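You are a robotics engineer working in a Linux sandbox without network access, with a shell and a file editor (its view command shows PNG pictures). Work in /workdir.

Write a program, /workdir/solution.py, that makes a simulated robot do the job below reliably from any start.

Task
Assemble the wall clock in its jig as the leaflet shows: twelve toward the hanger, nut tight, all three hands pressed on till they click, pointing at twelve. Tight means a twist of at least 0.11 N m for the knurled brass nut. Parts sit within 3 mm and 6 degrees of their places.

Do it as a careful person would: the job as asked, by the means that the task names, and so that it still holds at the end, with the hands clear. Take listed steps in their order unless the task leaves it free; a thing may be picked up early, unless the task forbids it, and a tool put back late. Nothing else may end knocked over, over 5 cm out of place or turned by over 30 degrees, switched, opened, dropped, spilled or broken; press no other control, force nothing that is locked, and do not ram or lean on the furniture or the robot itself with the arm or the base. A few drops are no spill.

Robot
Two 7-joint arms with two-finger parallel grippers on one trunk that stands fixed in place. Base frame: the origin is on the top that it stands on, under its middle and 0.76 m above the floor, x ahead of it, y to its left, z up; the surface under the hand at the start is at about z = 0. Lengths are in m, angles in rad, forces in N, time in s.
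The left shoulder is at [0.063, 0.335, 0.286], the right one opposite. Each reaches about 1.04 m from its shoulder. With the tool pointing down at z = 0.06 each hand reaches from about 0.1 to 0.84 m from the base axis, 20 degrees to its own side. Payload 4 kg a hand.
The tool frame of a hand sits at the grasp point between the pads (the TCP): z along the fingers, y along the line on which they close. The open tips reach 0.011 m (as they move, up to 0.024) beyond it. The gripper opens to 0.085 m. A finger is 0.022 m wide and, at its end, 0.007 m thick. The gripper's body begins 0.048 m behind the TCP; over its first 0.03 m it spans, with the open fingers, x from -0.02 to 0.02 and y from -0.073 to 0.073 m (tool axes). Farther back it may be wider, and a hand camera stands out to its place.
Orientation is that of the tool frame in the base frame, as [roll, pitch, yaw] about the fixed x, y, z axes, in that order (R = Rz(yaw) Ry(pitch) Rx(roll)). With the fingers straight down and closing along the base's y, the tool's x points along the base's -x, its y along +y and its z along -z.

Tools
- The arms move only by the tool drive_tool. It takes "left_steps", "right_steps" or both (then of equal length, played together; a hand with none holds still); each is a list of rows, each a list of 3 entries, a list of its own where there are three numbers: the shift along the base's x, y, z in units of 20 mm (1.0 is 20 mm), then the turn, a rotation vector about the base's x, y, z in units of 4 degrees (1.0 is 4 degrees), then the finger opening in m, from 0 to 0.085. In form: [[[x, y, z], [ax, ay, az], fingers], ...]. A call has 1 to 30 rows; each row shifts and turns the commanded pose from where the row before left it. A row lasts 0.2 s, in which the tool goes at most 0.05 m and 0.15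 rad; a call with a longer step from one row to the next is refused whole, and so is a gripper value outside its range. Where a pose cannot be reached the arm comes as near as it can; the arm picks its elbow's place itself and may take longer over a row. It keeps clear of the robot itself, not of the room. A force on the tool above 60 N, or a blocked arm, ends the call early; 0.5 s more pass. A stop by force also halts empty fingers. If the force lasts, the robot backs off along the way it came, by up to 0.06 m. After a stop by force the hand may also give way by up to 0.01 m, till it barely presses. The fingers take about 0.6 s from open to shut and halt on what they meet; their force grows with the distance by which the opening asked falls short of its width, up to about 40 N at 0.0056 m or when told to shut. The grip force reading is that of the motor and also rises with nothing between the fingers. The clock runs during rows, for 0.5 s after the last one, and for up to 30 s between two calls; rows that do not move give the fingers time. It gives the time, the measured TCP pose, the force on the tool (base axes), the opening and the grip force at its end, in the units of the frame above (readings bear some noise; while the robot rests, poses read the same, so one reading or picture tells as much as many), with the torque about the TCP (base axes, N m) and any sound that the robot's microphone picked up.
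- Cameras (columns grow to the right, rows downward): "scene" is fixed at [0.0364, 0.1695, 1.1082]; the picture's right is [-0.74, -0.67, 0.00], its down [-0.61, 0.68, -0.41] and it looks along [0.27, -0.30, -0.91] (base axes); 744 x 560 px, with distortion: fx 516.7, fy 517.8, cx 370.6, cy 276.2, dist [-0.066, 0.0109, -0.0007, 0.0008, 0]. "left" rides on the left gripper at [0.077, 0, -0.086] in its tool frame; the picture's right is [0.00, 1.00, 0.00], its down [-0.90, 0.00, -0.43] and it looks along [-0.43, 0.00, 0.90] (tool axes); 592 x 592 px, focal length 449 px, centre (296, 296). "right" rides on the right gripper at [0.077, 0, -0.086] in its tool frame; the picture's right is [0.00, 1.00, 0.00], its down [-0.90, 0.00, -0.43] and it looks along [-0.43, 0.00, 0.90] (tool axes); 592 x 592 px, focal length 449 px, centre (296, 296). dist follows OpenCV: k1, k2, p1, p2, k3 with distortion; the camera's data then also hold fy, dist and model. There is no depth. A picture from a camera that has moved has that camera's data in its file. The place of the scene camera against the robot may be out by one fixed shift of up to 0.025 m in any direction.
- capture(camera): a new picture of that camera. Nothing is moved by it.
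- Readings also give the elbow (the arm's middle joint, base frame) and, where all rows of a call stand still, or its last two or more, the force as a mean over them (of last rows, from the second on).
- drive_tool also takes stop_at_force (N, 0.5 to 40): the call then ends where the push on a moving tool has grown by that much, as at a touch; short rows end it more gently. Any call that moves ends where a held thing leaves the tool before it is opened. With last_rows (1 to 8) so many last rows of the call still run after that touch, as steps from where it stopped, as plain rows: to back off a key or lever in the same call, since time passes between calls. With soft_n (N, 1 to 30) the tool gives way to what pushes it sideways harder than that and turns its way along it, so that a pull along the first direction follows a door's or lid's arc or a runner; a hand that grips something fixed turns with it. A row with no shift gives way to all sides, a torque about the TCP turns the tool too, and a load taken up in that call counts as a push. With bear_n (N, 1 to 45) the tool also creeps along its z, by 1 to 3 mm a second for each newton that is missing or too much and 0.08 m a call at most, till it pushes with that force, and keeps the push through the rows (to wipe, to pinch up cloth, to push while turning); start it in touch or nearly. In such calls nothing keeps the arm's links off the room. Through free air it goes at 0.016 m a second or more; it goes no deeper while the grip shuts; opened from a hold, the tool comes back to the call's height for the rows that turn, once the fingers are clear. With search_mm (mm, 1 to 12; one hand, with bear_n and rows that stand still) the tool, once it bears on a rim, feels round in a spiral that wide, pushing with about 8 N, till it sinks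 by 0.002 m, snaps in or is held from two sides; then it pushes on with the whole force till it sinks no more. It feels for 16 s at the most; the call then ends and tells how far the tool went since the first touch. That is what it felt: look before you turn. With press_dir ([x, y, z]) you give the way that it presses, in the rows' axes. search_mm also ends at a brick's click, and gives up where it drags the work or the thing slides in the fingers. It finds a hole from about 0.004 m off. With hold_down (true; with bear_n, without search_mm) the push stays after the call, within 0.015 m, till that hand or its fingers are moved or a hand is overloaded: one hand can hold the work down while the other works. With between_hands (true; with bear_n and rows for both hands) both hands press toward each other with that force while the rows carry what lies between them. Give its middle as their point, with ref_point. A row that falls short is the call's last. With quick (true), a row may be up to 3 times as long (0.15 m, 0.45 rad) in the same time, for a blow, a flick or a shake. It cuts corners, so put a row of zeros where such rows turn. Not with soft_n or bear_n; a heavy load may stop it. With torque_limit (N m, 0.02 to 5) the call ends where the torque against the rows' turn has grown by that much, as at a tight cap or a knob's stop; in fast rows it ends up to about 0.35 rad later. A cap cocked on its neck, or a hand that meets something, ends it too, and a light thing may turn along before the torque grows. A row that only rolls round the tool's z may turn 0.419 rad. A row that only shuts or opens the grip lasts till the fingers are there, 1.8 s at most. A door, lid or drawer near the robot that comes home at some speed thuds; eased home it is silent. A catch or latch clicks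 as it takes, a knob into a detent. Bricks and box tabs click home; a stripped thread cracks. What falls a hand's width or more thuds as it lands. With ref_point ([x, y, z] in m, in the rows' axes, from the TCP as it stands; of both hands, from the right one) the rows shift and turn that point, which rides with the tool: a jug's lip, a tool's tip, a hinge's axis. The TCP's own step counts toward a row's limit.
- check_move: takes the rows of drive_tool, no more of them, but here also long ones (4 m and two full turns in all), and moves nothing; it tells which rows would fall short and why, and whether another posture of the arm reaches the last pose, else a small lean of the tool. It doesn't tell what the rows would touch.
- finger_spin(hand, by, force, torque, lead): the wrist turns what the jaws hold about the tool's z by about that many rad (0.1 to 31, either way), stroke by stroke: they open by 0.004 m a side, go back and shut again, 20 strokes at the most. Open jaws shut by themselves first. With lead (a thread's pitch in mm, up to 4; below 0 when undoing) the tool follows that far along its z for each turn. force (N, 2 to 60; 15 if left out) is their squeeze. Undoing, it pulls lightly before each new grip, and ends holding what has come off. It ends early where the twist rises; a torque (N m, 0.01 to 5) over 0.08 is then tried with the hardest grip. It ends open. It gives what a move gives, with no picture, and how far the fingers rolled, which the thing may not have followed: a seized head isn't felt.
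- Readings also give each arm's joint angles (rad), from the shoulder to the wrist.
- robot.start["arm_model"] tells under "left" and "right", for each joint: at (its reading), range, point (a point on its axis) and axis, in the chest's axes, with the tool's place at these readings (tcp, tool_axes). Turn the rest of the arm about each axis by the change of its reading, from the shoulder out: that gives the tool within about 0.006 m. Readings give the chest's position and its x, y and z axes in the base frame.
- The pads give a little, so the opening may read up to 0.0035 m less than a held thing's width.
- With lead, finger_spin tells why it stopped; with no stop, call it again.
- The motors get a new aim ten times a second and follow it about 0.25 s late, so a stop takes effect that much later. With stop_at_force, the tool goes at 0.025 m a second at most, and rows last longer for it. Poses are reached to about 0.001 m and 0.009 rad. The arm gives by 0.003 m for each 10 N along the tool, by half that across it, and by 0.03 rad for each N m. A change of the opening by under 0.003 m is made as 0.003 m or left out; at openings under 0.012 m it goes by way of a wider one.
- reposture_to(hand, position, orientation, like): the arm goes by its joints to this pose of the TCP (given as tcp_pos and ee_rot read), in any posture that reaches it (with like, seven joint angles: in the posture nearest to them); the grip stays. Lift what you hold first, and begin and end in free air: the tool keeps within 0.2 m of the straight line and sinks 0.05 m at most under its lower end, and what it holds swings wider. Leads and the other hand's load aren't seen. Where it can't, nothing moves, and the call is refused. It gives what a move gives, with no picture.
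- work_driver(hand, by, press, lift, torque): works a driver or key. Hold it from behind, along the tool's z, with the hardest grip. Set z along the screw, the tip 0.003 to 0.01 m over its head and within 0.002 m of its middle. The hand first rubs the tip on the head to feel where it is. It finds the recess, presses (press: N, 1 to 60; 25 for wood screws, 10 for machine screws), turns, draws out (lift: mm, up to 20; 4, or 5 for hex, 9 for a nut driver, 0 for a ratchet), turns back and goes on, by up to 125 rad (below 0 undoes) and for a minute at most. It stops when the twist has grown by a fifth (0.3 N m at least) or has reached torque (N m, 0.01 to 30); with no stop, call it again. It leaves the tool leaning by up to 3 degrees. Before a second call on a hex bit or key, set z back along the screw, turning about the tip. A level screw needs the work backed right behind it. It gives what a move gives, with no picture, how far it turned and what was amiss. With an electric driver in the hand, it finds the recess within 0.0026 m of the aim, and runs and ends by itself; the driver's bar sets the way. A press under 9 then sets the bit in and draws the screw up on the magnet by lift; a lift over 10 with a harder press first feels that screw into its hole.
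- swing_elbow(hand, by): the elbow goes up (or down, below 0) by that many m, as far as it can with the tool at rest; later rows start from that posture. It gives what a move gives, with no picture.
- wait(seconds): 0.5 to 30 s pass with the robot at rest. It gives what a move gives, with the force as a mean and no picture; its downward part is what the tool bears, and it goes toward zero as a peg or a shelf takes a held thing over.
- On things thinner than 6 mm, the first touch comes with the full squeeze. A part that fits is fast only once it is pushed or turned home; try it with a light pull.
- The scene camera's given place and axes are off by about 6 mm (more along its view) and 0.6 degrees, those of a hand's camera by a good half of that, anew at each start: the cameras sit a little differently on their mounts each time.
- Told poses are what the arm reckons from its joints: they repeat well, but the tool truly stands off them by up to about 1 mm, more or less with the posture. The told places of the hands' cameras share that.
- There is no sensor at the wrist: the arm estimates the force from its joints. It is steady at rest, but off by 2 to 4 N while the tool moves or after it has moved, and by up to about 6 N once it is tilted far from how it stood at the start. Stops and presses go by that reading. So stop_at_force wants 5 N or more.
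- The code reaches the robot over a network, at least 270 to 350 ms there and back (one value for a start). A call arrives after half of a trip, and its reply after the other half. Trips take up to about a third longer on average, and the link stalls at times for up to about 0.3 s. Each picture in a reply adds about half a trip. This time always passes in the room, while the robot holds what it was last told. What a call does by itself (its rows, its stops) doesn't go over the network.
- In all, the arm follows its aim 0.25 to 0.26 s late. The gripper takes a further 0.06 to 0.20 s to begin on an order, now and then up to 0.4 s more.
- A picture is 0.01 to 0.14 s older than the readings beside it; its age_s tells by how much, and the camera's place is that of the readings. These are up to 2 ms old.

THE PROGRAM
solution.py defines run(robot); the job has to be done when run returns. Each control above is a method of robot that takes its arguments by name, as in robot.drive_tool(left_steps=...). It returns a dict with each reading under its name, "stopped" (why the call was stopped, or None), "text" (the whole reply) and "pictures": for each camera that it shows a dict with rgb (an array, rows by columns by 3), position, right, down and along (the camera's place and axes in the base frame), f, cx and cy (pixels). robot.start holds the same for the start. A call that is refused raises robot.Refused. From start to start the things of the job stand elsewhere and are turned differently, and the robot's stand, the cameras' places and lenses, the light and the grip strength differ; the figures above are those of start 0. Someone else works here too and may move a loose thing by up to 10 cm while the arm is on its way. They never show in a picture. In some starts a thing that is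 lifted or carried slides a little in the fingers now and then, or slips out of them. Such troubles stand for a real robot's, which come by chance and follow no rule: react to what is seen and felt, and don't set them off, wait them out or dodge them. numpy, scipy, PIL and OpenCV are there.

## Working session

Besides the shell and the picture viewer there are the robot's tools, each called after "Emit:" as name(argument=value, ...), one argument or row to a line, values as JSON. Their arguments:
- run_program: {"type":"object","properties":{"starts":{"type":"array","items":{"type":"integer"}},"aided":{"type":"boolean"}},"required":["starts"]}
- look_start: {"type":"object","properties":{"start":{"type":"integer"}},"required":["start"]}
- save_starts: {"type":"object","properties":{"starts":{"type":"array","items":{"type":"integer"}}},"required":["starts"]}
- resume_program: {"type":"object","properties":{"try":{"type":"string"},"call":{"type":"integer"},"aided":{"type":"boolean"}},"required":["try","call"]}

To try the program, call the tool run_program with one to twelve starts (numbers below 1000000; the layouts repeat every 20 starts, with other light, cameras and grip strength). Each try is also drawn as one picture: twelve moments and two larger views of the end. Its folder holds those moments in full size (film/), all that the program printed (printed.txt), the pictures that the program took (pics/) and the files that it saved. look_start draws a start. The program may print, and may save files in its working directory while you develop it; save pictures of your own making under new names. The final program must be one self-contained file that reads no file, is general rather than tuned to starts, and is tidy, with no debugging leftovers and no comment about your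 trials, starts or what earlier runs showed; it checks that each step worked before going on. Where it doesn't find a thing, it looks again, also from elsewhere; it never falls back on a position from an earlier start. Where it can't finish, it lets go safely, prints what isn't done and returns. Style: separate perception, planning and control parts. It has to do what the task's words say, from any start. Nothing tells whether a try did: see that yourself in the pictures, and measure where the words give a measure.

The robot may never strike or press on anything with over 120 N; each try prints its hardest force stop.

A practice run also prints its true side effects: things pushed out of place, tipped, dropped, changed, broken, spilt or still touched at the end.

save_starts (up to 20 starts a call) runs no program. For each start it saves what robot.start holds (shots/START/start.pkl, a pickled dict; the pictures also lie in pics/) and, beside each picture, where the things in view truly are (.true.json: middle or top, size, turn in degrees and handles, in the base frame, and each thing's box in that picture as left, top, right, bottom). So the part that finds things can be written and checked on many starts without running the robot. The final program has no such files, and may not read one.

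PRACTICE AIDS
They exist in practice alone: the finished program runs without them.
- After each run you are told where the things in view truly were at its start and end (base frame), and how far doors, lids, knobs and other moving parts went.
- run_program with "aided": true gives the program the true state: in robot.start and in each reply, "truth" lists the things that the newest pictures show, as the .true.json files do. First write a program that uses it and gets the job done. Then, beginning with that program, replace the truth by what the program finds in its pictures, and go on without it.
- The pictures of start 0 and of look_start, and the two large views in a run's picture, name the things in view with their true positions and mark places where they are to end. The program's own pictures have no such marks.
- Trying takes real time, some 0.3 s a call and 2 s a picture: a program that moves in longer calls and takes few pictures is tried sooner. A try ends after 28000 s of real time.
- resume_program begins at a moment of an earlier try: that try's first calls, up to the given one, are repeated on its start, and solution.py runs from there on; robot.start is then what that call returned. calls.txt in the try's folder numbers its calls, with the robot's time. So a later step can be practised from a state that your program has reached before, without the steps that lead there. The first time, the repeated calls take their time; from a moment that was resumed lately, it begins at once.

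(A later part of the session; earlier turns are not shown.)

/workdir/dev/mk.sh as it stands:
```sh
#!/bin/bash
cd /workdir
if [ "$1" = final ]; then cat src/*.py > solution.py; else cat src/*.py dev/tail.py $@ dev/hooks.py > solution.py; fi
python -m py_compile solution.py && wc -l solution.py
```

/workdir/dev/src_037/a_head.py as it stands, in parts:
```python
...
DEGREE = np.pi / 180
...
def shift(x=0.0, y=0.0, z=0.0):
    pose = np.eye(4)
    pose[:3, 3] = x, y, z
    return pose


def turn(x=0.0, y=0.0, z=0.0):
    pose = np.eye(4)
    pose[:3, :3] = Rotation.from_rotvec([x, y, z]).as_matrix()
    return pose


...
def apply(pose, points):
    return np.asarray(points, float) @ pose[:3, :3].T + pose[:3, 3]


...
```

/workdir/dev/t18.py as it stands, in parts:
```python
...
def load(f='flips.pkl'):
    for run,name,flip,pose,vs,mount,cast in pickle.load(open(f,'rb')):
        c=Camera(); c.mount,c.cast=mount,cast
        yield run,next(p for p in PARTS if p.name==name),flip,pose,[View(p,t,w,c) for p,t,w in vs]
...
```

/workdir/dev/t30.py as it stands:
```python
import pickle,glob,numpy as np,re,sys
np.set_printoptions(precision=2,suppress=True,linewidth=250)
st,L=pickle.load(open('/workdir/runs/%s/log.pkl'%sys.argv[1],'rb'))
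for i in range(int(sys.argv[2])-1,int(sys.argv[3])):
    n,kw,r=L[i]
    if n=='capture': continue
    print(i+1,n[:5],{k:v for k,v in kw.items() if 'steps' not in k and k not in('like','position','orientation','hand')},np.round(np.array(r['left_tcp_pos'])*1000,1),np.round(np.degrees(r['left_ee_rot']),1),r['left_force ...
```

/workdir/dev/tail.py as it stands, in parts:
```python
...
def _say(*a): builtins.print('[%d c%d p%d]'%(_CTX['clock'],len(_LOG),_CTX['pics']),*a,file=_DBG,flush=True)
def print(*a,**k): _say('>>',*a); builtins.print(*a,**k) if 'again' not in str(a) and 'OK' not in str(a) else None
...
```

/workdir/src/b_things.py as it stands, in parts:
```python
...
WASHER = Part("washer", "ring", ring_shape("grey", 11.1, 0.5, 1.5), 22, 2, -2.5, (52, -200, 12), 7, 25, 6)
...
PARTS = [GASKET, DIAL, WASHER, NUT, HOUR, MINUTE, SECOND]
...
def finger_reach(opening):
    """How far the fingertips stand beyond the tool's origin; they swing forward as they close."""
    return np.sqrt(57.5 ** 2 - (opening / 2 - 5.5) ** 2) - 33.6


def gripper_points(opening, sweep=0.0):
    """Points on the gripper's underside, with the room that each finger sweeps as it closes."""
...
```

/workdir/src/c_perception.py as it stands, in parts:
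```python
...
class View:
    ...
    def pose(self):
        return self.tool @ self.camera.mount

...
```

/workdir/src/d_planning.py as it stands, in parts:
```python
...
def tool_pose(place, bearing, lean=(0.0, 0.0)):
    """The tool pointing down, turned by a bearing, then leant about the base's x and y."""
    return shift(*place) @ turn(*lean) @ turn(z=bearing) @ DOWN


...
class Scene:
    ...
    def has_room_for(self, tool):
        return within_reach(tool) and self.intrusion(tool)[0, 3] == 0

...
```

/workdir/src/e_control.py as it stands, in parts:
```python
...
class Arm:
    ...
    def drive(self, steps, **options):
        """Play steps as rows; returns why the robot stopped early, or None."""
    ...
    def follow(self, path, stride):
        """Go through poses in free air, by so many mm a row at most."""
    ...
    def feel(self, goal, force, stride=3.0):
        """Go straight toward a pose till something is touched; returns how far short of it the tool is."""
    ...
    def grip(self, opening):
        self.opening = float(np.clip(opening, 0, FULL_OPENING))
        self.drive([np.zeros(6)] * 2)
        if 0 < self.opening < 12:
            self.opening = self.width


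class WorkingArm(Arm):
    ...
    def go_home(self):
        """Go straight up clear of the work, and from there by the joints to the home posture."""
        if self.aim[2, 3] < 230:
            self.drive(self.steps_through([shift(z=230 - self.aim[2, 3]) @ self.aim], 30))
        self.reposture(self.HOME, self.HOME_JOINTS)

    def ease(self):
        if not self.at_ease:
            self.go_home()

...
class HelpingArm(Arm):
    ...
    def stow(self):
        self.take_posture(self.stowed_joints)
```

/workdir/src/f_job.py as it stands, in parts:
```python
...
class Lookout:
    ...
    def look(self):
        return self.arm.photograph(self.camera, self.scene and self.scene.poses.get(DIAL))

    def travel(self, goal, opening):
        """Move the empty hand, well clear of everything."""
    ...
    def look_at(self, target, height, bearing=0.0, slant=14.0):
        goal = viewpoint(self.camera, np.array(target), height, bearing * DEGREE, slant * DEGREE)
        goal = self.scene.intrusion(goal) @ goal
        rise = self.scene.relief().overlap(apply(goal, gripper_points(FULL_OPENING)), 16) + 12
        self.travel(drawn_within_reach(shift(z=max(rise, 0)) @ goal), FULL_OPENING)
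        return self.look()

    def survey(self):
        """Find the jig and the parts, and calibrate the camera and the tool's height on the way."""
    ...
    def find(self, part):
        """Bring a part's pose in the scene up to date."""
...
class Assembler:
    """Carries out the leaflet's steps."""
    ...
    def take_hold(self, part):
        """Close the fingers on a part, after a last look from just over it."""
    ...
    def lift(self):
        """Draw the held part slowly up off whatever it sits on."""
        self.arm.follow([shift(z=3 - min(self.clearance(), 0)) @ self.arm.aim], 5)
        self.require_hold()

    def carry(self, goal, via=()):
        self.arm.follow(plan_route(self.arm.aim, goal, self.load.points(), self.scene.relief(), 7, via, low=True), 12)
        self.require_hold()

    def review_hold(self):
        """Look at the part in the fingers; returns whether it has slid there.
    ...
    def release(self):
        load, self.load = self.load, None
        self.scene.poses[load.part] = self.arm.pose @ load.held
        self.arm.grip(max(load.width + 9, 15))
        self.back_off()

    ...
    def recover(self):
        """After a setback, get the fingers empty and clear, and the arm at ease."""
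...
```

```bash
cd /workdir; ls runs/040_start811/pics | sed -n 40,50p; grep -l "grasp washer.*19\.7\|grasp washer.*, 1[0-9]\.[0-9], " runs/*/dbg.txt; ls runs | tr '\n' ' '; cat dev/x_drop.py
```

```text
067_left.png
069_left.json
069_left.png
073_left.json
073_left.png
076_left.json
076_left.png
082_left.json
082_left.png
084_left.json
084_left.png
runs/031_start500/dbg.txt
runs/031_start503/dbg.txt
runs/031_start507/dbg.txt
runs/032_start602/dbg.txt
runs/032_start603/dbg.txt
runs/032_start604/dbg.txt
runs/032_start605/dbg.txt
runs/032_start606/dbg.txt
runs/033_start600/dbg.txt
runs/033_start601/dbg.txt
runs/033_start603/dbg.txt
runs/033_start605/dbg.txt
runs/033_start606/dbg.txt
runs/034_start600/dbg.txt
runs/034_start603/dbg.txt
runs/034_start605/dbg.txt
runs/034_start606/dbg.txt
runs/040_start811/dbg.txt
002_start9 003_start1 004_start1 005_start2 006_start0 007_start1 008_start1 009_start1 010_start1 011_start1 012_start100 012_start101 012_start102 012_start103 012_start105 012_start113 013_start100 013_start102 013_start103 013_start113 014_start113 015_start113 016_start113 017_start113 018_start113 019_start100 019_start102 019_start103 019_start104 020_start113 021_start100 021_start102 021_start103 022_start200 022_start201 022_start202 022_start203 022_start204 022_start205 022_start206 022_start207 022_start208 022_start209 022_start210 022_start211 023_start202 024_start312 024_start313 024_start314 024_start315 024_start316 024_start317 024_start318 024_start319 024_start320 024_start321 024_start322 024_start323 025_start2 026_start2 027_start2 028_start402 028_start404 028_start405 028_start408 028_start411 028_start413 029_start2 030_start402 030_start405 030_start408 030_start413 031_start500 031_start501 031_start502 031_start503 031_start504 031_start505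 031_start506 031_start507 031_start508 031_start509 031_start510 031_start513 032_start600 032_start601 032_start602 032_start603 032_start604 032_start605 032_start606 032_start607 033_start600 033_start601 033_start602 033_start603 033_start605 033_start606 034_start600 034_start601 034_start603 034_start605 034_start606 035_start700 035_start701 035_start702 035_start703 035_start704 035_start705 035_start706 035_start707 035_start708 035_start709 035_start710 035_start711 036_start320 036_start700 036_start701 036_start702 036_start703 036_start705 036_start709 036_start710 037_start700 037_start701 037_start702 037_start703 037_start704 037_start705 037_start706 037_start707 037_start709 037_start710 038_start313 038_start314 038_start323 038_start700 038_start701 038_start702 038_start703 038_start705 038_start707 038_start709 038_start710 038_start711 039_start509 039_start800 039_start801 039_start802 039_start803 039_start804 039_start805 039_start806 039_start807 039_start808 039_start809 039_start810 040_start811 040_start812 040_start813 040_start814 040_start815 040_start816 040_start817 040_start818 040_start819 040_start820 040_start821 040_start822 
_DROPPED=set(); _carry=Assembler.carry
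def _dropping(s,goal,via=()):
    part=s.load.part
    rng=np.random.default_rng(int(abs(s.arm.robot.start['left_tcp_pos'][0])*1e5+s.eyes.camera.cast[1]*0)+PARTS.index(part)+_SEED)
    if part in _DROPPED or rng.random()>_SHARE.get(part.name,1): _DROPPED.add(part); return _carry(s,goal,via)
    _DROPPED.add(part)
    route=plan_route(s.arm.aim,goal,s.load.points(),s.scene.relief(),7,via,True); k=max(1,int(len(route)*rng.uniform(0.1,0.92)))
    steps=s.arm.steps_through(route[:k+2],12); w=s.arm.opening
    row=lambda st,o:[(st[:3]/20).tolist(),(st[3:]/(4*DEGREE)).tolist(),o/1000]
    rows=[row(st,w) for st in steps[:-2]]+[row(st,s.load.width+14) for st in steps[-2:]]
    for i in range(0,len(rows),30): s.arm.reply=s.arm.robot.drive_tool(left_steps=rows[i:i+30])
    s.arm.aim=s.arm.pose; s.arm.grip(0); s.eyes.look(); _say('DROP',part.name,'%d/%d'%(k,len(route)),'from',(s.arm.pose@s.load.held)[:3,3],_tr(part))
    s.require_hold()
Assembler.carry=_dropping
_SEED=0; _SHARE={}
```

```bash
cd /workdir; for a in "031_start501 186 192" "031_start507 270 276" "032_start600 138 144" "040_start811 169 173" "040_start811 183 186" "040_start811 214 217" "040_start811 227 230" "040_start811 258 261" "040_start811 271 274"; do echo "== $a"; python dev/t30.py $a | cut -c1-120; done; grep -h "survey" runs/031_start501/dbg.txt runs/031_start507/dbg.txt runs/032_start600/dbg.txt runs/040_start811/dbg.txt
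```

```text
== 031_start501 186 192
187 drive {} [323.  -55.9  75.7] [-179.9   19.8 -179.9] [-1.0, 0.5, 0.2] 35.9 [1.31 0.62 0.18 1.95 0.46 0.49 1.58]  
188 drive {'stop_at_force': 5} [325.3 -56.2  67. ] [-179.9   19.8 -179.9] [-0.2, 0.8, 0.5] 35.9 [1.31 0.64 0.19 1.95 0.4
189 drive {} [325.2 -56.3  67.2] [-179.9   19.8 -179.9] [0.0, 0.4, 0.6] 21.3 [1.31 0.64 0.19 1.95 0.47 0.47 1.57]  
190 drive {} [325.1 -56.   70.4] [-179.8   19.8  180. ] [0.0, 0.4, -2.3] 21.3 [1.3  0.63 0.18 1.95 0.47 0.47 1.57]  
192 drive {} [305.4 129.8 124.5] [179.8  22.5 179.9] [0.3, -1.7, -0.3] 21.3 [1.37 0.25 0.45 2.46 0.77 0.3  1.47]  
== 031_start507 270 276
271 drive {} [274.3  25.4  74.4] [ 179.8   19.9 -100. ] [1.3, 1.2, 0.0] 36.4 [ 1.36  0.69  0.36  1.82 -0.01  0.93  0.71]
272 drive {'stop_at_force': 5} [275.1  28.2  66.2] [ 179.8   19.8 -100. ] [0.4, 0.1, 1.1] 36.4 [ 1.35  0.7   0.36  1.84 
273 drive {} [275.3  27.9  66.8] [ 179.9   19.8 -100. ] [-0.7, 1.1, 2.4] 22.0 [ 1.36  0.7   0.36  1.84 -0.01  0.91  0.71
274 drive {} [275.3  27.8  68.7] [ 179.8   19.8 -100. ] [-0.5, 0.2, -1.1] 22.0 [ 1.35  0.7   0.36  1.84 -0.01  0.91  0.7
276 drive {} [253.5 129.6 123.4] [-179.2   22.7 -149.6] [0.1, 0.6, 1.4] 22.0 [1.52 0.31 0.35 2.37 0.54 0.6  0.97]  
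== 032_start600 138 144
139 drive {} [307.8 -71.4  75.3] [-179.9   19.9 -179.9] [0.1, 0.7, 0.9] 36.5 [ 1.09  0.64 -0.2   1.91  0.8   0.64  1.24]
140 drive {'stop_at_force': 5} [310.6 -71.7  66.7] [-179.9   19.9 -179.9] [-0.1, 2.2, 1.3] 36.5 [ 1.09  0.66 -0.18  1.91
141 drive {'stop_at_force': 5} [310.9 -71.7  65.3] [-179.9   19.9 -179.9] [0.3, 2.1, 1.8] 36.5 [ 1.09  0.67 -0.18  1.91 
142 drive {} [311.  -71.8  66.6] [-179.9   19.9 -179.9] [0.5, 3.2, 3.2] 22.0 [ 1.09  0.66 -0.18  1.91  0.82  0.62  1.22]
143 drive {} [310.8 -71.6  68.3] [-179.9   19.9 -179.9] [0.8, 2.0, -1.4] 22.0 [ 1.09  0.66 -0.19  1.91  0.81  0.62  1.23
== 040_start811 169 173
169 drive {} [318.5  16.   74.3] [ 179.8   19.8 -100.1] [1.2, 0.5, 2.3] 36.3 [ 1.3   0.74  0.39  1.72 -0.03  0.98  0.8 ]
170 drive {'stop_at_force': 5} [318.7  19.3  65.7] [ 179.8   19.9 -100.1] [1.5, 0.0, 1.3] 36.3 [ 1.29  0.75  0.39  1.74 
171 drive {'stop_at_force': 5} [318.9  19.   65. ] [ 179.8   19.8 -100.1] [1.9, 0.4, 1.9] 36.3 [ 1.29  0.75  0.39  1.74 
172 drive {} [319.2  17.8  67.5] [ 179.9   19.6 -100.1] [0.9, -0.1, 5.8] 0.0 [ 1.29  0.75  0.39  1.74 -0.03  0.95  0.8 ]
173 drive {} [319.3  17.5  67.8] [-180.    19.6 -100.1] [1.5, 0.3, 3.0] 1.5 [ 1.29  0.74  0.39  1.74 -0.03  0.95  0.8 ] 
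== 040_start811 183 186
183 drive {'stop_at_force': 5} [320.3  19.9  66.2] [-180.    19.9 -100.1] [0.1, -1.3, 1.6] 36.3 [ 1.45  0.8   0.65  1.75
184 drive {'stop_at_force': 5} [320.   19.5  65.1] [-180.    19.9 -100.1] [-0.5, 1.4, 3.3] 36.3 [ 1.45  0.81  0.65  1.74
185 drive {} [320.5  17.3  67.5] [-179.9   19.5 -100.1] [-0.5, 0.2, 9.5] 0.0 [ 1.45  0.8   0.65  1.74 -0.24  0.97  1.  ]
186 drive {} [320.5  16.9  68. ] [-179.9   19.4 -100.1] [0.8, -0.1, 2.7] 6.0 [ 1.45  0.8   0.65  1.74 -0.24  0.97  1.  ]
== 040_start811 214 217
214 drive {'stop_at_force': 5} [316.9  18.2  66.7] [-180.    19.9 -129.9] [0.8, -0.6, -0.3] 35.7 [1.32 0.67 0.3  1.89 0.
215 drive {'stop_at_force': 5} [316.7  17.5  64.9] [-179.9   19.9 -129.9] [1.0, -0.2, 3.2] 35.7 [1.32 0.68 0.3  1.89 0.2
216 drive {} [316.2  17.3  67.3] [-180.    19.6 -130. ] [-1.3, 0.5, 10.4] 0.0 [1.32 0.67 0.29 1.89 0.2  0.74 1.04]  
217 drive {} [316.   17.3  68. ] [-180.    19.6 -130. ] [0.7, 0.2, 1.2] 6.0 [1.32 0.67 0.29 1.89 0.2  0.74 1.04]  
== 040_start811 227 230
227 drive {'stop_at_force': 5} [317.8  17.3  67. ] [180.   20.2 -99.9] [0.6, -0.1, 0.9] 36.3 [ 1.46  0.81  0.67  1.74 -0
228 drive {'stop_at_force': 5} [318.   16.8  64.8] [180.   20.1 -99.9] [-0.3, 2.1, 4.4] 36.3 [ 1.46  0.81  0.66  1.74 -0
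229 drive {} [318.1  15.3  67.6] [-179.9   19.7  -99.9] [-1.1, -0.2, 7.2] 0.0 [ 1.46  0.81  0.66  1.74 -0.25  0.98  1.  
230 drive {} [318.3  14.9  68.1] [-179.8   19.7  -99.9] [0.9, 0.7, 2.0] 6.0 [ 1.46  0.81  0.66  1.74 -0.25  0.98  1.  ] 
== 040_start811 258 261
258 drive {'stop_at_force': 5} [312.7  19.   65.8] [ 180.    19.9 -130. ] [-0.8, 0.6, -0.2] 36.0 [1.23 0.66 0.14 1.89 0.
259 drive {'stop_at_force': 5} [312.7  18.7  64.7] [-179.9   19.8 -130. ] [0.7, 0.1, 2.8] 36.0 [1.22 0.66 0.14 1.9  0.34
260 drive {} [312.8  16.7  67.5] [-180.    19.8 -130.1] [-1.2, -0.3, 10.1] 0.0 [1.22 0.66 0.14 1.89 0.34 0.77 0.9 ]  
261 drive {} [312.7  16.5  68. ] [-180.    19.7 -130. ] [1.4, 1.2, 2.5] 6.0 [1.22 0.66 0.14 1.89 0.34 0.77 0.9 ]  
== 040_start811 271 274
271 drive {'stop_at_force': 5} [315.8  17.2  66.3] [ 179.9  -20.1 -109.9] [2.4, -0.1, 0.0] 35.7 [ 0.58  0.57 -0.06  2.13
272 drive {'stop_at_force': 5} [316.6  16.5  65. ] [ 179.9  -20.1 -109.9] [0.4, 1.1, 2.1] 35.7 [ 0.58  0.57 -0.06  2.12 
273 drive {} [318.2  16.2  67.4] [-179.8  -20.1 -110. ] [2.7, 2.5, 6.6] 0.0 [ 0.58  0.57 -0.05  2.12 -0.75  0.46  1.97] 
274 drive {} [317.2  16.4  67.9] [-179.9  -20.1 -110. ] [-0.1, -0.5, 3.4] 5.1 [ 0.58  0.57 -0.05  2.12 -0.75  0.46  1.97
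[62 c34 p12] survey mov [304.3 130.2  40. ] t[0. 0.] h0.0 board h0.10 datum -0.33 mount [-1.6 -0.3 -3.2] off [-1.1  0.4 -0.2] cast [ 4.2 12.9]
[66 c36 p12] survey mov [253.4 130.4  40. ] t[0. 0.] h-0.0 board h0.10 datum 0.04 mount [-2.5 -1.4  2.8] off [-1.4  0.2 -0.1] cast [ 6.9 14.4]
[58 c34 p12] survey mov [304.1  80.3  40. ] t[0. 0.] h0.1 board h0.13 datum 0.37 mount [-4.6 -5.4 -1.4] off [-1.3 -0.1 -0.3] cast [0.3 4.9]
[63 c36 p12] survey mov [305.6 128.9  40. ] t[0. 0.] h-0.2 board h0.02 datum -0.47 mount [-6.8  0.7 11.8] off [ 0.9 -1.   0. ] cast [-4.6  4.5]
```

```bash
cd /workdir; ls runs/040_start811/pics | tr '\n' ' ' | cut -c1-2500; ls dev; python - <<'E'
import pickle
l=pickle.load(open('runs/040_start811/log.pkl','rb'))
print(type(l), len(l)); 
x=l[128] if isinstance(l,list) else l
print(str(x)[:2500])
E
```

```text
000_left.json 000_left.png 000_right.json 000_right.png 000_scene.json 000_scene.png 003_left.json 003_left.png 015_left.json 015_left.png 017_left.json 017_left.png 020_left.json 020_left.png 022_left.json 022_left.png 025_left.json 025_left.png 027_left.json 027_left.png 031_left.json 031_left.png 036_left.json 036_left.png 039_left.json 039_left.png 041_left.json 041_left.png 045_left.json 045_left.png 048_left.json 048_left.png 050_left.json 050_left.png 056_left.json 056_left.png 059_left.json 059_left.png 067_left.json 067_left.png 069_left.json 069_left.png 073_left.json 073_left.png 076_left.json 076_left.png 082_left.json 082_left.png 084_left.json 084_left.png 086_left.json 086_left.png 094_left.json 094_left.png 098_left.json 098_left.png 101_left.json 101_left.png 103_left.json 103_left.png 106_left.json 106_left.png 108_left.json 108_left.png 114_left.json 114_left.png 117_left.json 117_left.png 123_left.json 123_left.png 125_left.json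 125_left.png 127_left.json 127_left.png 130_left.json 130_left.png 135_left.json 135_left.png 142_left.json 142_left.png 144_left.json 144_left.png 147_left.json 147_left.png 149_left.json 149_left.png 151_left.json 151_left.png 154_left.json 154_left.png 164_left.json 164_left.png 166_left.json 166_left.png 168_left.json 168_left.png 178_left.json 178_left.png 180_left.json 180_left.png 191_left.json 191_left.png 193_left.json 193_left.png 196_left.json 196_left.png 198_left.json 198_left.png 200_left.json 200_left.png 202_left.json 202_left.png 212_left.json 212_left.png 214_left.json 214_left.png 217_left.json 217_left.png 226_left.json 226_left.png 230_left.json 230_left.png 240_left.json 240_left.png 242_left.json 242_left.png 244_left.json 244_left.png 246_left.json 246_left.png 248_left.json 248_left.png 251_left.json 251_left.png 260_left.json 260_left.png 262_left.json 262_left.png 265_left.json 265_left.png 274_left.json 274_left.png 277_left.json 277_left.png 287_left.json 287_left.png 289_left.json 289_left.png 291_left.json 291_left.png 294_left.json 294_left.png 296_left.json 296_left.png 298_left.json 298_left.png 307_left.json 307_left.png 310_left.json 310_left.png 312_left.json 312_left.png 321_left.json 321_left.png 323_left.json 323_left.png 333_left.json 333_left.png 335_left.json 335_left.png 337_left.json 337_left.png 339_left.json 339_left.png 342_left.json 342_left.png 344_left.json 344_left.png 353_left.json 353_left.png 355_left.json 355_left.png 358_left.json 358_left.png 367_left.jso
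aid1.py
aid2.py
aid3.py
aid4.py
ba0.py
ba1.py
base.py
base2.py
cal_test.py
calls.py
data.py
e1.py
e2.py
e3.py
e4.py
e5.py
e6.py
e7.py
ed.py
ev.sh
flips.pkl
geo.py
geo2.py
hooks.py
insp.pkl
mk.sh
mkinsp.py
mont.py
mount1_cam.npy
mount1_tcp.npy
p.sh
raw.pkl
replay.py
skel.py
src_021
src_024
src_031
src_035
src_037
t1.py
t10.py
t11.py
t12.py
t13.py
t14.py
t15.py
t16.py
t17.py
t18.py
t19.py
t2.py
t20.py
t21.py
t22.out
t22.py
t23.py
t24.py
t25.py
t26.py
t27.py
t28.py
t29.py
t3.py
t30.py
t31.py
t4.py
t5.py
t6.py
t7.py
t8.py
t9.py
tail.py
x1.py
x2.py
x3.py
x_common.py
x_drop.py
x_flip.py
x_mix.py
x_nut.py
x_spin.py
x_washer.py
<class 'tuple'> 2
({'stopped': None, 'text': 'clock: 0.0\nleft_tcp_pos: [0.3636, 0.0961, 0.3785]\nleft_ee_rot: [-3.142, -0.002, -3.141]\nleft_force: [0.0, 0.0, 0.0]\nleft_torque: [0.0, 0.0, 0.0]\nleft_width: 0.0852\nleft_finger_force: 0.2\nleft_joint angles: [0.445, 0.178, -0.258, 1.438, 0.045, 1.532, 2.44]\nleft_elbow: [0.1281, 0.3041, 0.6999]\nright_tcp_pos: [0.4225, -0.1816, 0.3432]\nright_ee_rot: [-3.14, 0.0, 3.14]\nright_force: [0.0, 0.0, 0.0]\nright_torque: [0.0, 0.0, 0.0]\nright_width: 0.0852\nright_finger_force: 0.0\nright_joint angles: [-0.213, 0.279, -0.799, 1.503, 0.202, 1.445, 2.546]\nright_elbow: [0.1679, -0.3611, 0.691]\nchest position: [-0.0, -0.0, 0.2859]\nchest axes: [[1.0, 0.0, 0.0], [0.0, 1.0, 0.0], [0.0, 0.0, 1.0]]\nhead pan, tilt: [0.281, 1.0]', 'clock': 0.0, 'left_tcp_pos': [0.3636, 0.0961, 0.3785], 'left_ee_rot': [-3.142, -0.002, -3.141], 'left_force': [0.0, 0.0, 0.0], 'left_torque': [0.0, 0.0, 0.0], 'left_width': 0.0852, 'left_finger_force': 0.2, 'left_joint angles': [0.445, 0.178, -0.258, 1.438, 0.045, 1.532, 2.44], 'left_elbow': [0.1281, 0.3041, 0.6999], 'right_tcp_pos': [0.4225, -0.1816, 0.3432], 'right_ee_rot': [-3.14, 0.0, 3.14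], 'right_force': [0.0, 0.0, 0.0], 'right_torque': [0.0, 0.0, 0.0], 'right_width': 0.0852, 'right_finger_force': 0.0, 'right_joint angles': [-0.213, 0.279, -0.799, 1.503, 0.202, 1.445, 2.546], 'right_elbow': [0.1679, -0.3611, 0.691], 'chest position': [-0.0, -0.0, 0.2859], 'chest axes': [[1.0, 0.0, 0.0], [0.0, 1.0, 0.0], [0.0, 0.0, 1.0]], 'head pan, tilt': [0.281, 1.0], 'truth': [{'name': 'rubber gasket', 'centre': [0.357, -0.005, 0.054], 'size': [0.032, 0.032, 0.003], 'yaw': -90.0, 'tilt': 0, 'foot_top_z': [0.052, 0.055]}, {'name': 'berry clock dial', 'centre': [0.305, 0.33, 0.057], 'size': [0.15, 0.15, 0.014], 'yaw': -55.0, 'tilt': 0, 'foot_top_z': [0.05, 0.064]}, {'name': 'steel washer', 'centre': [0.357, -0.07, 0.053], 'size': [0.022, 0.022, 0.002], 'yaw': -90.0, 'tilt': 0, 'foot_top_z': [0.052, 0.054]}, {'name': 'knurled brass nut', 'centre': [0.357, -0.132, 0.054], 'size': [0.02, 0.02, 0.008], 'yaw': -90.0, 'tilt': 0, 'foot_top_z': [0.05, 0.058]}, {'name': 'hour hand', 'centre': [0.261, -0.005, 0.057], 'size': [0.015, 0.049, 0.006], 'yaw': -90.0, 'tilt': 0, 'foot_top_z': [0.054, 0.06]}, {'name': 'minute hand', 'centre': [0.271, -0.069, 0.057], 'size': [0.014, 0.07, 0.006], 'yaw': -90.0, 'tilt': 0, 'foot_top_z': [0.054, 0.06]}, {'name': 'second hand', 'centre': [0.272, -0.132, 0.058], 'size': [0.014, 0.071, 0.008], 'y
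```

```bash
cd /workdir; cat dev/x_washer.py; cat dev/x_common.py; cat dev/tail.py; cat dev/hooks.py | head -80; sed -n 120,130p runs/040_start811/calls.txt | cut -c1-200; sed -n 270,297p src/f_job.py
```

```text
WAY=[1,3,20,8.5,(0,)]
def _lab(s):
    rng=np.random.default_rng(int(abs(s.arm.robot.start['left_tcp_pos'][0])*1e5)+int(s.arm.robot.start['pictures']['left']['rgb'][:9,:9].sum()))
    s.helper.stow(); s.arm.go_home(); s.eyes.survey()
    s.fit_part(GASKET); s.fit_part(DIAL)
    off=s.scene.movement[:2,3]-np.array(_TRUTH['clock work board']['centre'][:2])*1000
    part=WASHER
    while not s.load:
        try: s.eyes.find(part); s.take_hold(part); s.lift(); s.review_hold()
        except Setback: s.recover()
    for i in range(28):
        tag='none'
        try:
            if s.load:
                r=rng.uniform(33,48); a=rng.uniform(-130,-70)*DEGREE
                spot=apply(s.scene.movement,(r*np.cos(a),r*np.sin(a),28.5))
                goal=shift(*spot-(s.arm.aim@s.load.held)[:3,3])@s.arm.aim
                goal=shift(z=max(0,s.scene.relief().overlap(apply(goal,gripper_points(36)),2)+1))@goal
                s.carry(shift(z=10)@goal); s.arm.follow([goal],5); s.release()
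            WAY[2:4]=[(0.01,0),(10,8.5),(20,8.5),(20,10),(32,9.5)][rng.integers(5)]; WAY[4]=[(18,),(26,23,20,17)][rng.integers(2)]
            s.arm.ease(); s.failed_grasps.clear(); s.scene.poses.pop(part,None); s.eyes.look_at(apply(s.scene.movement,(0,-40,25)),170,90)
            c=np.array(_TRUTH['steel washer']['centre'][:2])*1000+off; s.scene.poses[part]=shift(*c,65.3); s.scene.last_seen[part]=np.r_[c,66]
            s.eyes.find(part); d=(s.scene.poses[part]-s.scene.movement)[:2,3]; tag='RES pitch %.0f off %.1f close %d r %.0f'%(*WAY[2:4],len(WAY[4]),np.hypot(*d))
            s.take_hold(part); s.lift(); s.review_hold(); _say(tag,'GOT',_show(s.load.held))
        except Setback as e: _say(tag,'FAIL',e); s.recover()
    if s.load: s.thread_on(); s.release()
    s.done=PARTS
Assembler.assemble=_lab
_LIMIT=[720,900]

class Lab(Assembler):
    """Experiments from the truth, with no survey."""
    def setup(s,home=True):
        if home: s.helper.stow(); s.arm.go_home()
        s.eyes.look(); t=_TRUTH['clock work board']; s.eyes.scene=Scene(shift(t['centre'][0]*1000,t['centre'][1]*1000-1.7,40))
        s.scene.poses={p:s.scene.board@shift(*p.peg) for p in PARTS}
    def true(s,part):
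        s.eyes.look(); t=_TRUTH[_TN[part.name]]; a=np.radians(t['yaw']+90); c=np.array(t['centre'][:2])*1000-_HUB.get(part.name,0)*np.array([np.cos(a),np.sin(a)])
        return shift(c[0],c[1]-1.7,t['foot_top_z'][0]*1000)@turn(z=a)
    def st(s): return 'p%s w%.1f f%.0f F%s'%(s.arm.pose[:3,3],s.arm.width,s.arm.reply['left_finger_force'],s.arm.reply['left_force'])


# ---------------------------------------------------------------- development logging
import pickle, time, traceback
np.set_printoptions(precision=1, suppress=True, linewidth=250)
_TN={'gasket':'rubber gasket','dial':'berry clock dial','washer':'steel washer','nut':'knurled brass nut','hour hand':'hour hand','minute hand':'minute hand','second hand':'second hand'}
_HUB={'hour hand':17.5,'minute hand':28,'second hand':28.5}
_LIMIT=[1700,700]; _LOG=[]; _TRUTH={}; _CTX={'clock':0,'pics':0}
def _show(p): return '%s t%s h%.1f'%(p[:3,3],np.degrees(np.arctan2(p[:2,2],p[2,2])).round(),np.degrees(heading(p)))
import builtins; _DBG=open('dbg.txt','w')
def _say(*a): builtins.print('[%d c%d p%d]'%(_CTX['clock'],len(_LOG),_CTX['pics']),*a,file=_DBG,flush=True)
def print(*a,**k): _say('>>',*a); builtins.print(*a,**k) if 'again' not in str(a) and 'OK' not in str(a) else None
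class _Spy:
    def __init__(s,r): s._r=r; s.start=r.start; s.Refused=r.Refused
    def __getattr__(s,n):
        def f(**kw):
            if _CTX['clock']>_LIMIT[0] or time.process_time()>_LIMIT[1]: raise RuntimeError('out of time')
            r=getattr(s._r,n)(**kw); keep={k:v for k,v in r.items() if k!='pictures'}
            keep['pictures']={k:dict(v,rgb=cv2.imencode('.png',v['rgb'])[1]) for k,v in (r.get('pictures') or {}).items()}
            _CTX['pics']+=len(keep['pictures']); _CTX['clock']=r.get('clock',_CTX['clock']); _LOG.append((n,kw,keep))
            for t in r.get('truth') or []: _TRUTH[t['name']]=t
            if n=='reposture_to' and len(_LOG)>2: _say('  home',kw['hand'])
            if n!='capture':
                ex=[l for l in r['text'].split('\n') if not l.startswith(('left_','right_','chest','clock','left joints','right joints','stopped','head pan'))]
                if n=='finger_spin' and not r['stopped'] and kw['by']>12: pass
                elif ex or (r['stopped'] and 'as much as was asked' not in r['stopped']): _say('  !!',n,r['stopped'],ex,r['left_tcp_pos'],r['left_width'],np.round(r['left_joint angles'],1) if n=='finger_spin' else '')
            return r
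        return f
def _wrap(owner,name,fn):
    old=getattr(owner,name) if owner is not None else globals()[name]
    def new(*a,**k):
        r=old(*a,**k)
        try: fn(r,*a,**k)
        except Exception: traceback.print_exc()
        return r
    setattr(owner,name,new) if owner is not None else globals().__setitem__(name,new)
def _tr(part):
    t=_TRUTH.get(_TN[part.name])
    if not t or 'foot_top_z' not in t: return ''
    a=np.radians(t['yaw']+90); a+=np.pi*(t['tilt']>90); c=np.array(t['centre'][:2])*1000-_HUB.get(part.name,0)*np.array([np.cos(a),np.sin(a)])
    return ' TRUE %s z%.0f h%.0f t%s'%(c,t['foot_top_z'][0]*1000,np.degrees(wrapped(a)),t['tilt'])
_wrap(Lookout,'survey',lambda r,s:_say('survey mov',_show(s.scene.movement),'board h%.2f'%np.degrees(heading(s.scene.board)),'datum %.2f'%s.arm.datum,'mount',(s.camera.mount-CAMERA_MOUNT)[:3,3],'off',np.mean(s.arm.offsets,0),'cast',s.camera.cast*100))
_wrap(None,'calibrate',lambda r,*a:r[1]>0.1 and _say('calib %.3f'%r[1]))
_wrap(Lookout,'measure_shaft',lambda r,s:(_say('shaft %.2f %.2f'%tuple(s.scene.movement[:2,3])),s.scene.mounted(DIAL) and abs(s.scene.skew(DIAL)-_CTX.get('skew',9))>0.015 and (_CTX.update(skew=s.scene.skew(DIAL)),_say(' dial skew %.1f'%np.degrees(_CTX['skew']),_tr(DIAL)))))
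_wrap(None,'plan_drag',lambda r,*a:_say(' drag',r and (r[0][:3,3],round(np.degrees(bearing_and_lean(r[0])[0])),r[1])))
_wrap(Lookout,'confirm',lambda r,s,p,pose,v:_say(' confirm',p.name,len(v),_show(r.pose)+' %.2f'%r.score,_tr(p)) if (r.score<0.45 or s.scene.on_shaft(r.pose) or len(v)>2) else None)
_wrap(Lookout,'inspect',lambda r,s,p,pl:_say(' inspect',p.name,_show(r[0].pose),'%.2f'%r[0].score,_tr(p)))
_wrap(Lookout,'check_held',lambda r,s,p,h:np.linalg.norm(step_between(h,r)*[1,1,1,20,20,20])>0.8 and _say(' held',p.name,step_between(h,r)[:3],np.degrees(step_between(h,r)[3:]),_tr(p)))
_wrap(None,'plan_grasp',lambda r,sc,p,*a:(not r or r.cost>0.5) and _say(' grasp',p.name,r and (r.tool[:3,3],np.degrees(np.hstack(bearing_and_lean(r.tool))),'cost %.1f open %.0f spare %.1f'%(r.cost,r.opening,r.spare),r.site,r.by_faces)))
_wrap(Arm,'feel',lambda r,s,g,f,*a:r>1 and _say('  feel',f,'short %.1f'%r,'F',s.reply['left_force']))
_wrap(None,'plan_set_down',lambda r,sc,p,h,*a:r is not None and _say(' set down',_show(r@h),np.degrees(np.hstack(bearing_and_lean(r)))))
_run=run
def run(robot):
    try: _run(_Spy(robot))
    except Exception: traceback.print_exc(file=__import__('sys').stdout)
    _say('end cpu %.0f'%time.process_time())
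    pickle.dump((dict(robot.start,pictures={}),_LOG),open('log.pkl','wb'))
120 232.3 s drive_tool
121 232.7 s capture
122 236.0 s drive_tool
123 236.3 s capture
124 245.3 s drive_tool
125 245.6 s capture
126 247.1 s drive_tool
127 248.5 s drive_tool
128 249.9 s drive_tool
129 251.4 s drive_tool
130 253.5 s drive_tool
    part: Part
    held: np.ndarray        # its pose in the tool's frame
    width: float

    def points(self):
        """Points on it and on the gripper, in the tool's frame."""
        skin = self.part.shape.skin[::11 if self.part is DIAL else 3]
        return np.r_[gripper_points(self.width), apply(self.held, skin)]


class Assembler:
    """Carries out the leaflet's steps."""

    def __init__(self, robot):
        self.arm = WorkingArm(robot)
        self.helper = HelpingArm(robot)
        self.eyes = Lookout(self.arm)
        self.load = None
        self.failed_grasps = []
        self.done = []

    @property
    def scene(self):
        return self.eyes.scene

    def assemble(self):
        self.helper.stow()
        self.arm.go_home()
```

```bash
cd /workdir; cat > dev/x_flat.py <<'E'

def _lab(s):
    rng=np.random.default_rng(int(abs(s.arm.robot.start['left_tcp_pos'][0])*1e5)+int(s.arm.robot.start['pictures']['left']['rgb'][:9,:9].sum()))
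    arm=s.arm; s.helper.stow(); arm.go_home(); s.eyes.survey(); sc=s.scene
    off=sc.movement[:2,3]-np.array(_TRUTH['clock work board']['centre'][:2])*1000
    part=WASHER; spot=apply(sc.board,(15,-88,0))
    while not s.load:
        try: s.eyes.find(part); s.take_hold(part); s.lift(); s.review_hold()
        except Setback: s.recover()
    s.carry(shift(*spot+(0,0,14)-(arm.aim@s.load.held)[:3,3])@arm.aim); arm.feel(shift(z=-14)@arm.aim,5); s.release()
    for i in range(_N):
        pitch,beyond,how,op,height=_pick(rng); bearing=rng.choice([0,40,80,120])*DEGREE; sign=rng.choice([-1,1])
        tag='RES pitch %d beyond %.1f close %s open %d height %s'%(pitch,beyond,'-'.join(map(str,how)),op,height)
        try:
            arm.ease()
            if i==0: s.eyes.look_at(spot,170,0)
            else: s.eyes.look()
            c=np.array(_TRUTH['steel washer']['centre'][:2])*1000+off; sc.poses.pop(part,None)
            if _TRUTH['steel washer']['tilt']>3: _say('TILTED')
            offset=11-beyond if pitch else 0
            tool=tool_pose((*c,40),bearing)@turn(y=sign*pitch*DEGREE)@shift(sign*offset,0,-finger_reach(op))
            tool=shift(z=40-apply(tool,gripper_points(op))[:,2].min())@tool
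            if not sc.has_room_for(tool): continue
            s.eyes.travel(shift(z=16)@tool,op); arm.follow([shift(z=4)@tool],6)
            arm.feel(shift(z=-3)@tool,5,1.0); z0=arm.pose[2,3]; f0=arm.reply['left_force'][2]
            if height=='up': arm.follow([shift(z=1.2+finger_reach(22)-finger_reach(op))@arm.aim],3)
            for w in how:
                if height=='bear': arm.opening=w; arm.drive([np.zeros(6)]*2,bear_n=4); arm.aim=arm.pose
                else: arm.grip(w)
            w1=arm.width; z1=arm.pose[2,3]; f1=arm.reply['left_force'][2]; g=arm.reply['left_finger_force']
            ok=w1>20
            if ok:
                d=spot[:2]-c; d=d if np.linalg.norm(d)>8 else d*0
                try: arm.follow([shift(z=6)@arm.aim],3); arm.grip(0); arm.follow([shift(*d)@arm.aim],6)
                except Setback: pass
                ok=arm.width>20
                if ok: arm.feel(shift(z=-5)@arm.aim,5)
            _say(tag,'GOT' if ok else 'FAIL','b%d'%np.degrees(bearing),sign,'z0 %.1f f0 %.1f w %.1f z1 %.1f f1 %.1f grip %.0f'%(z0-tool[2,3],f0,w1,z1-tool[2,3],f1,g))
            if ok: arm.grip(36)
            arm.follow([shift(z=30)@arm.aim],10)
            if not ok: arm.grip(50)
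        except Setback as e: _say(tag,'ERR',e); s.recover()
    s.done=PARTS
def _pick(rng):
    pitch=rng.choice([0,8,20,30]); beyond=rng.choice([1,2.5,5]) if pitch else 0
    how=[(0,),(19,),(25,22,19)][rng.integers(3)]
    return pitch,beyond,how,rng.choice([28,36]),rng.choice(['press','up','bear'])
_N=45
Assembler.assemble=_lab
_LIMIT=[1700,900]
E
dev/mk.sh dev/x_flat.py
```

```text
2049 solution.py
```

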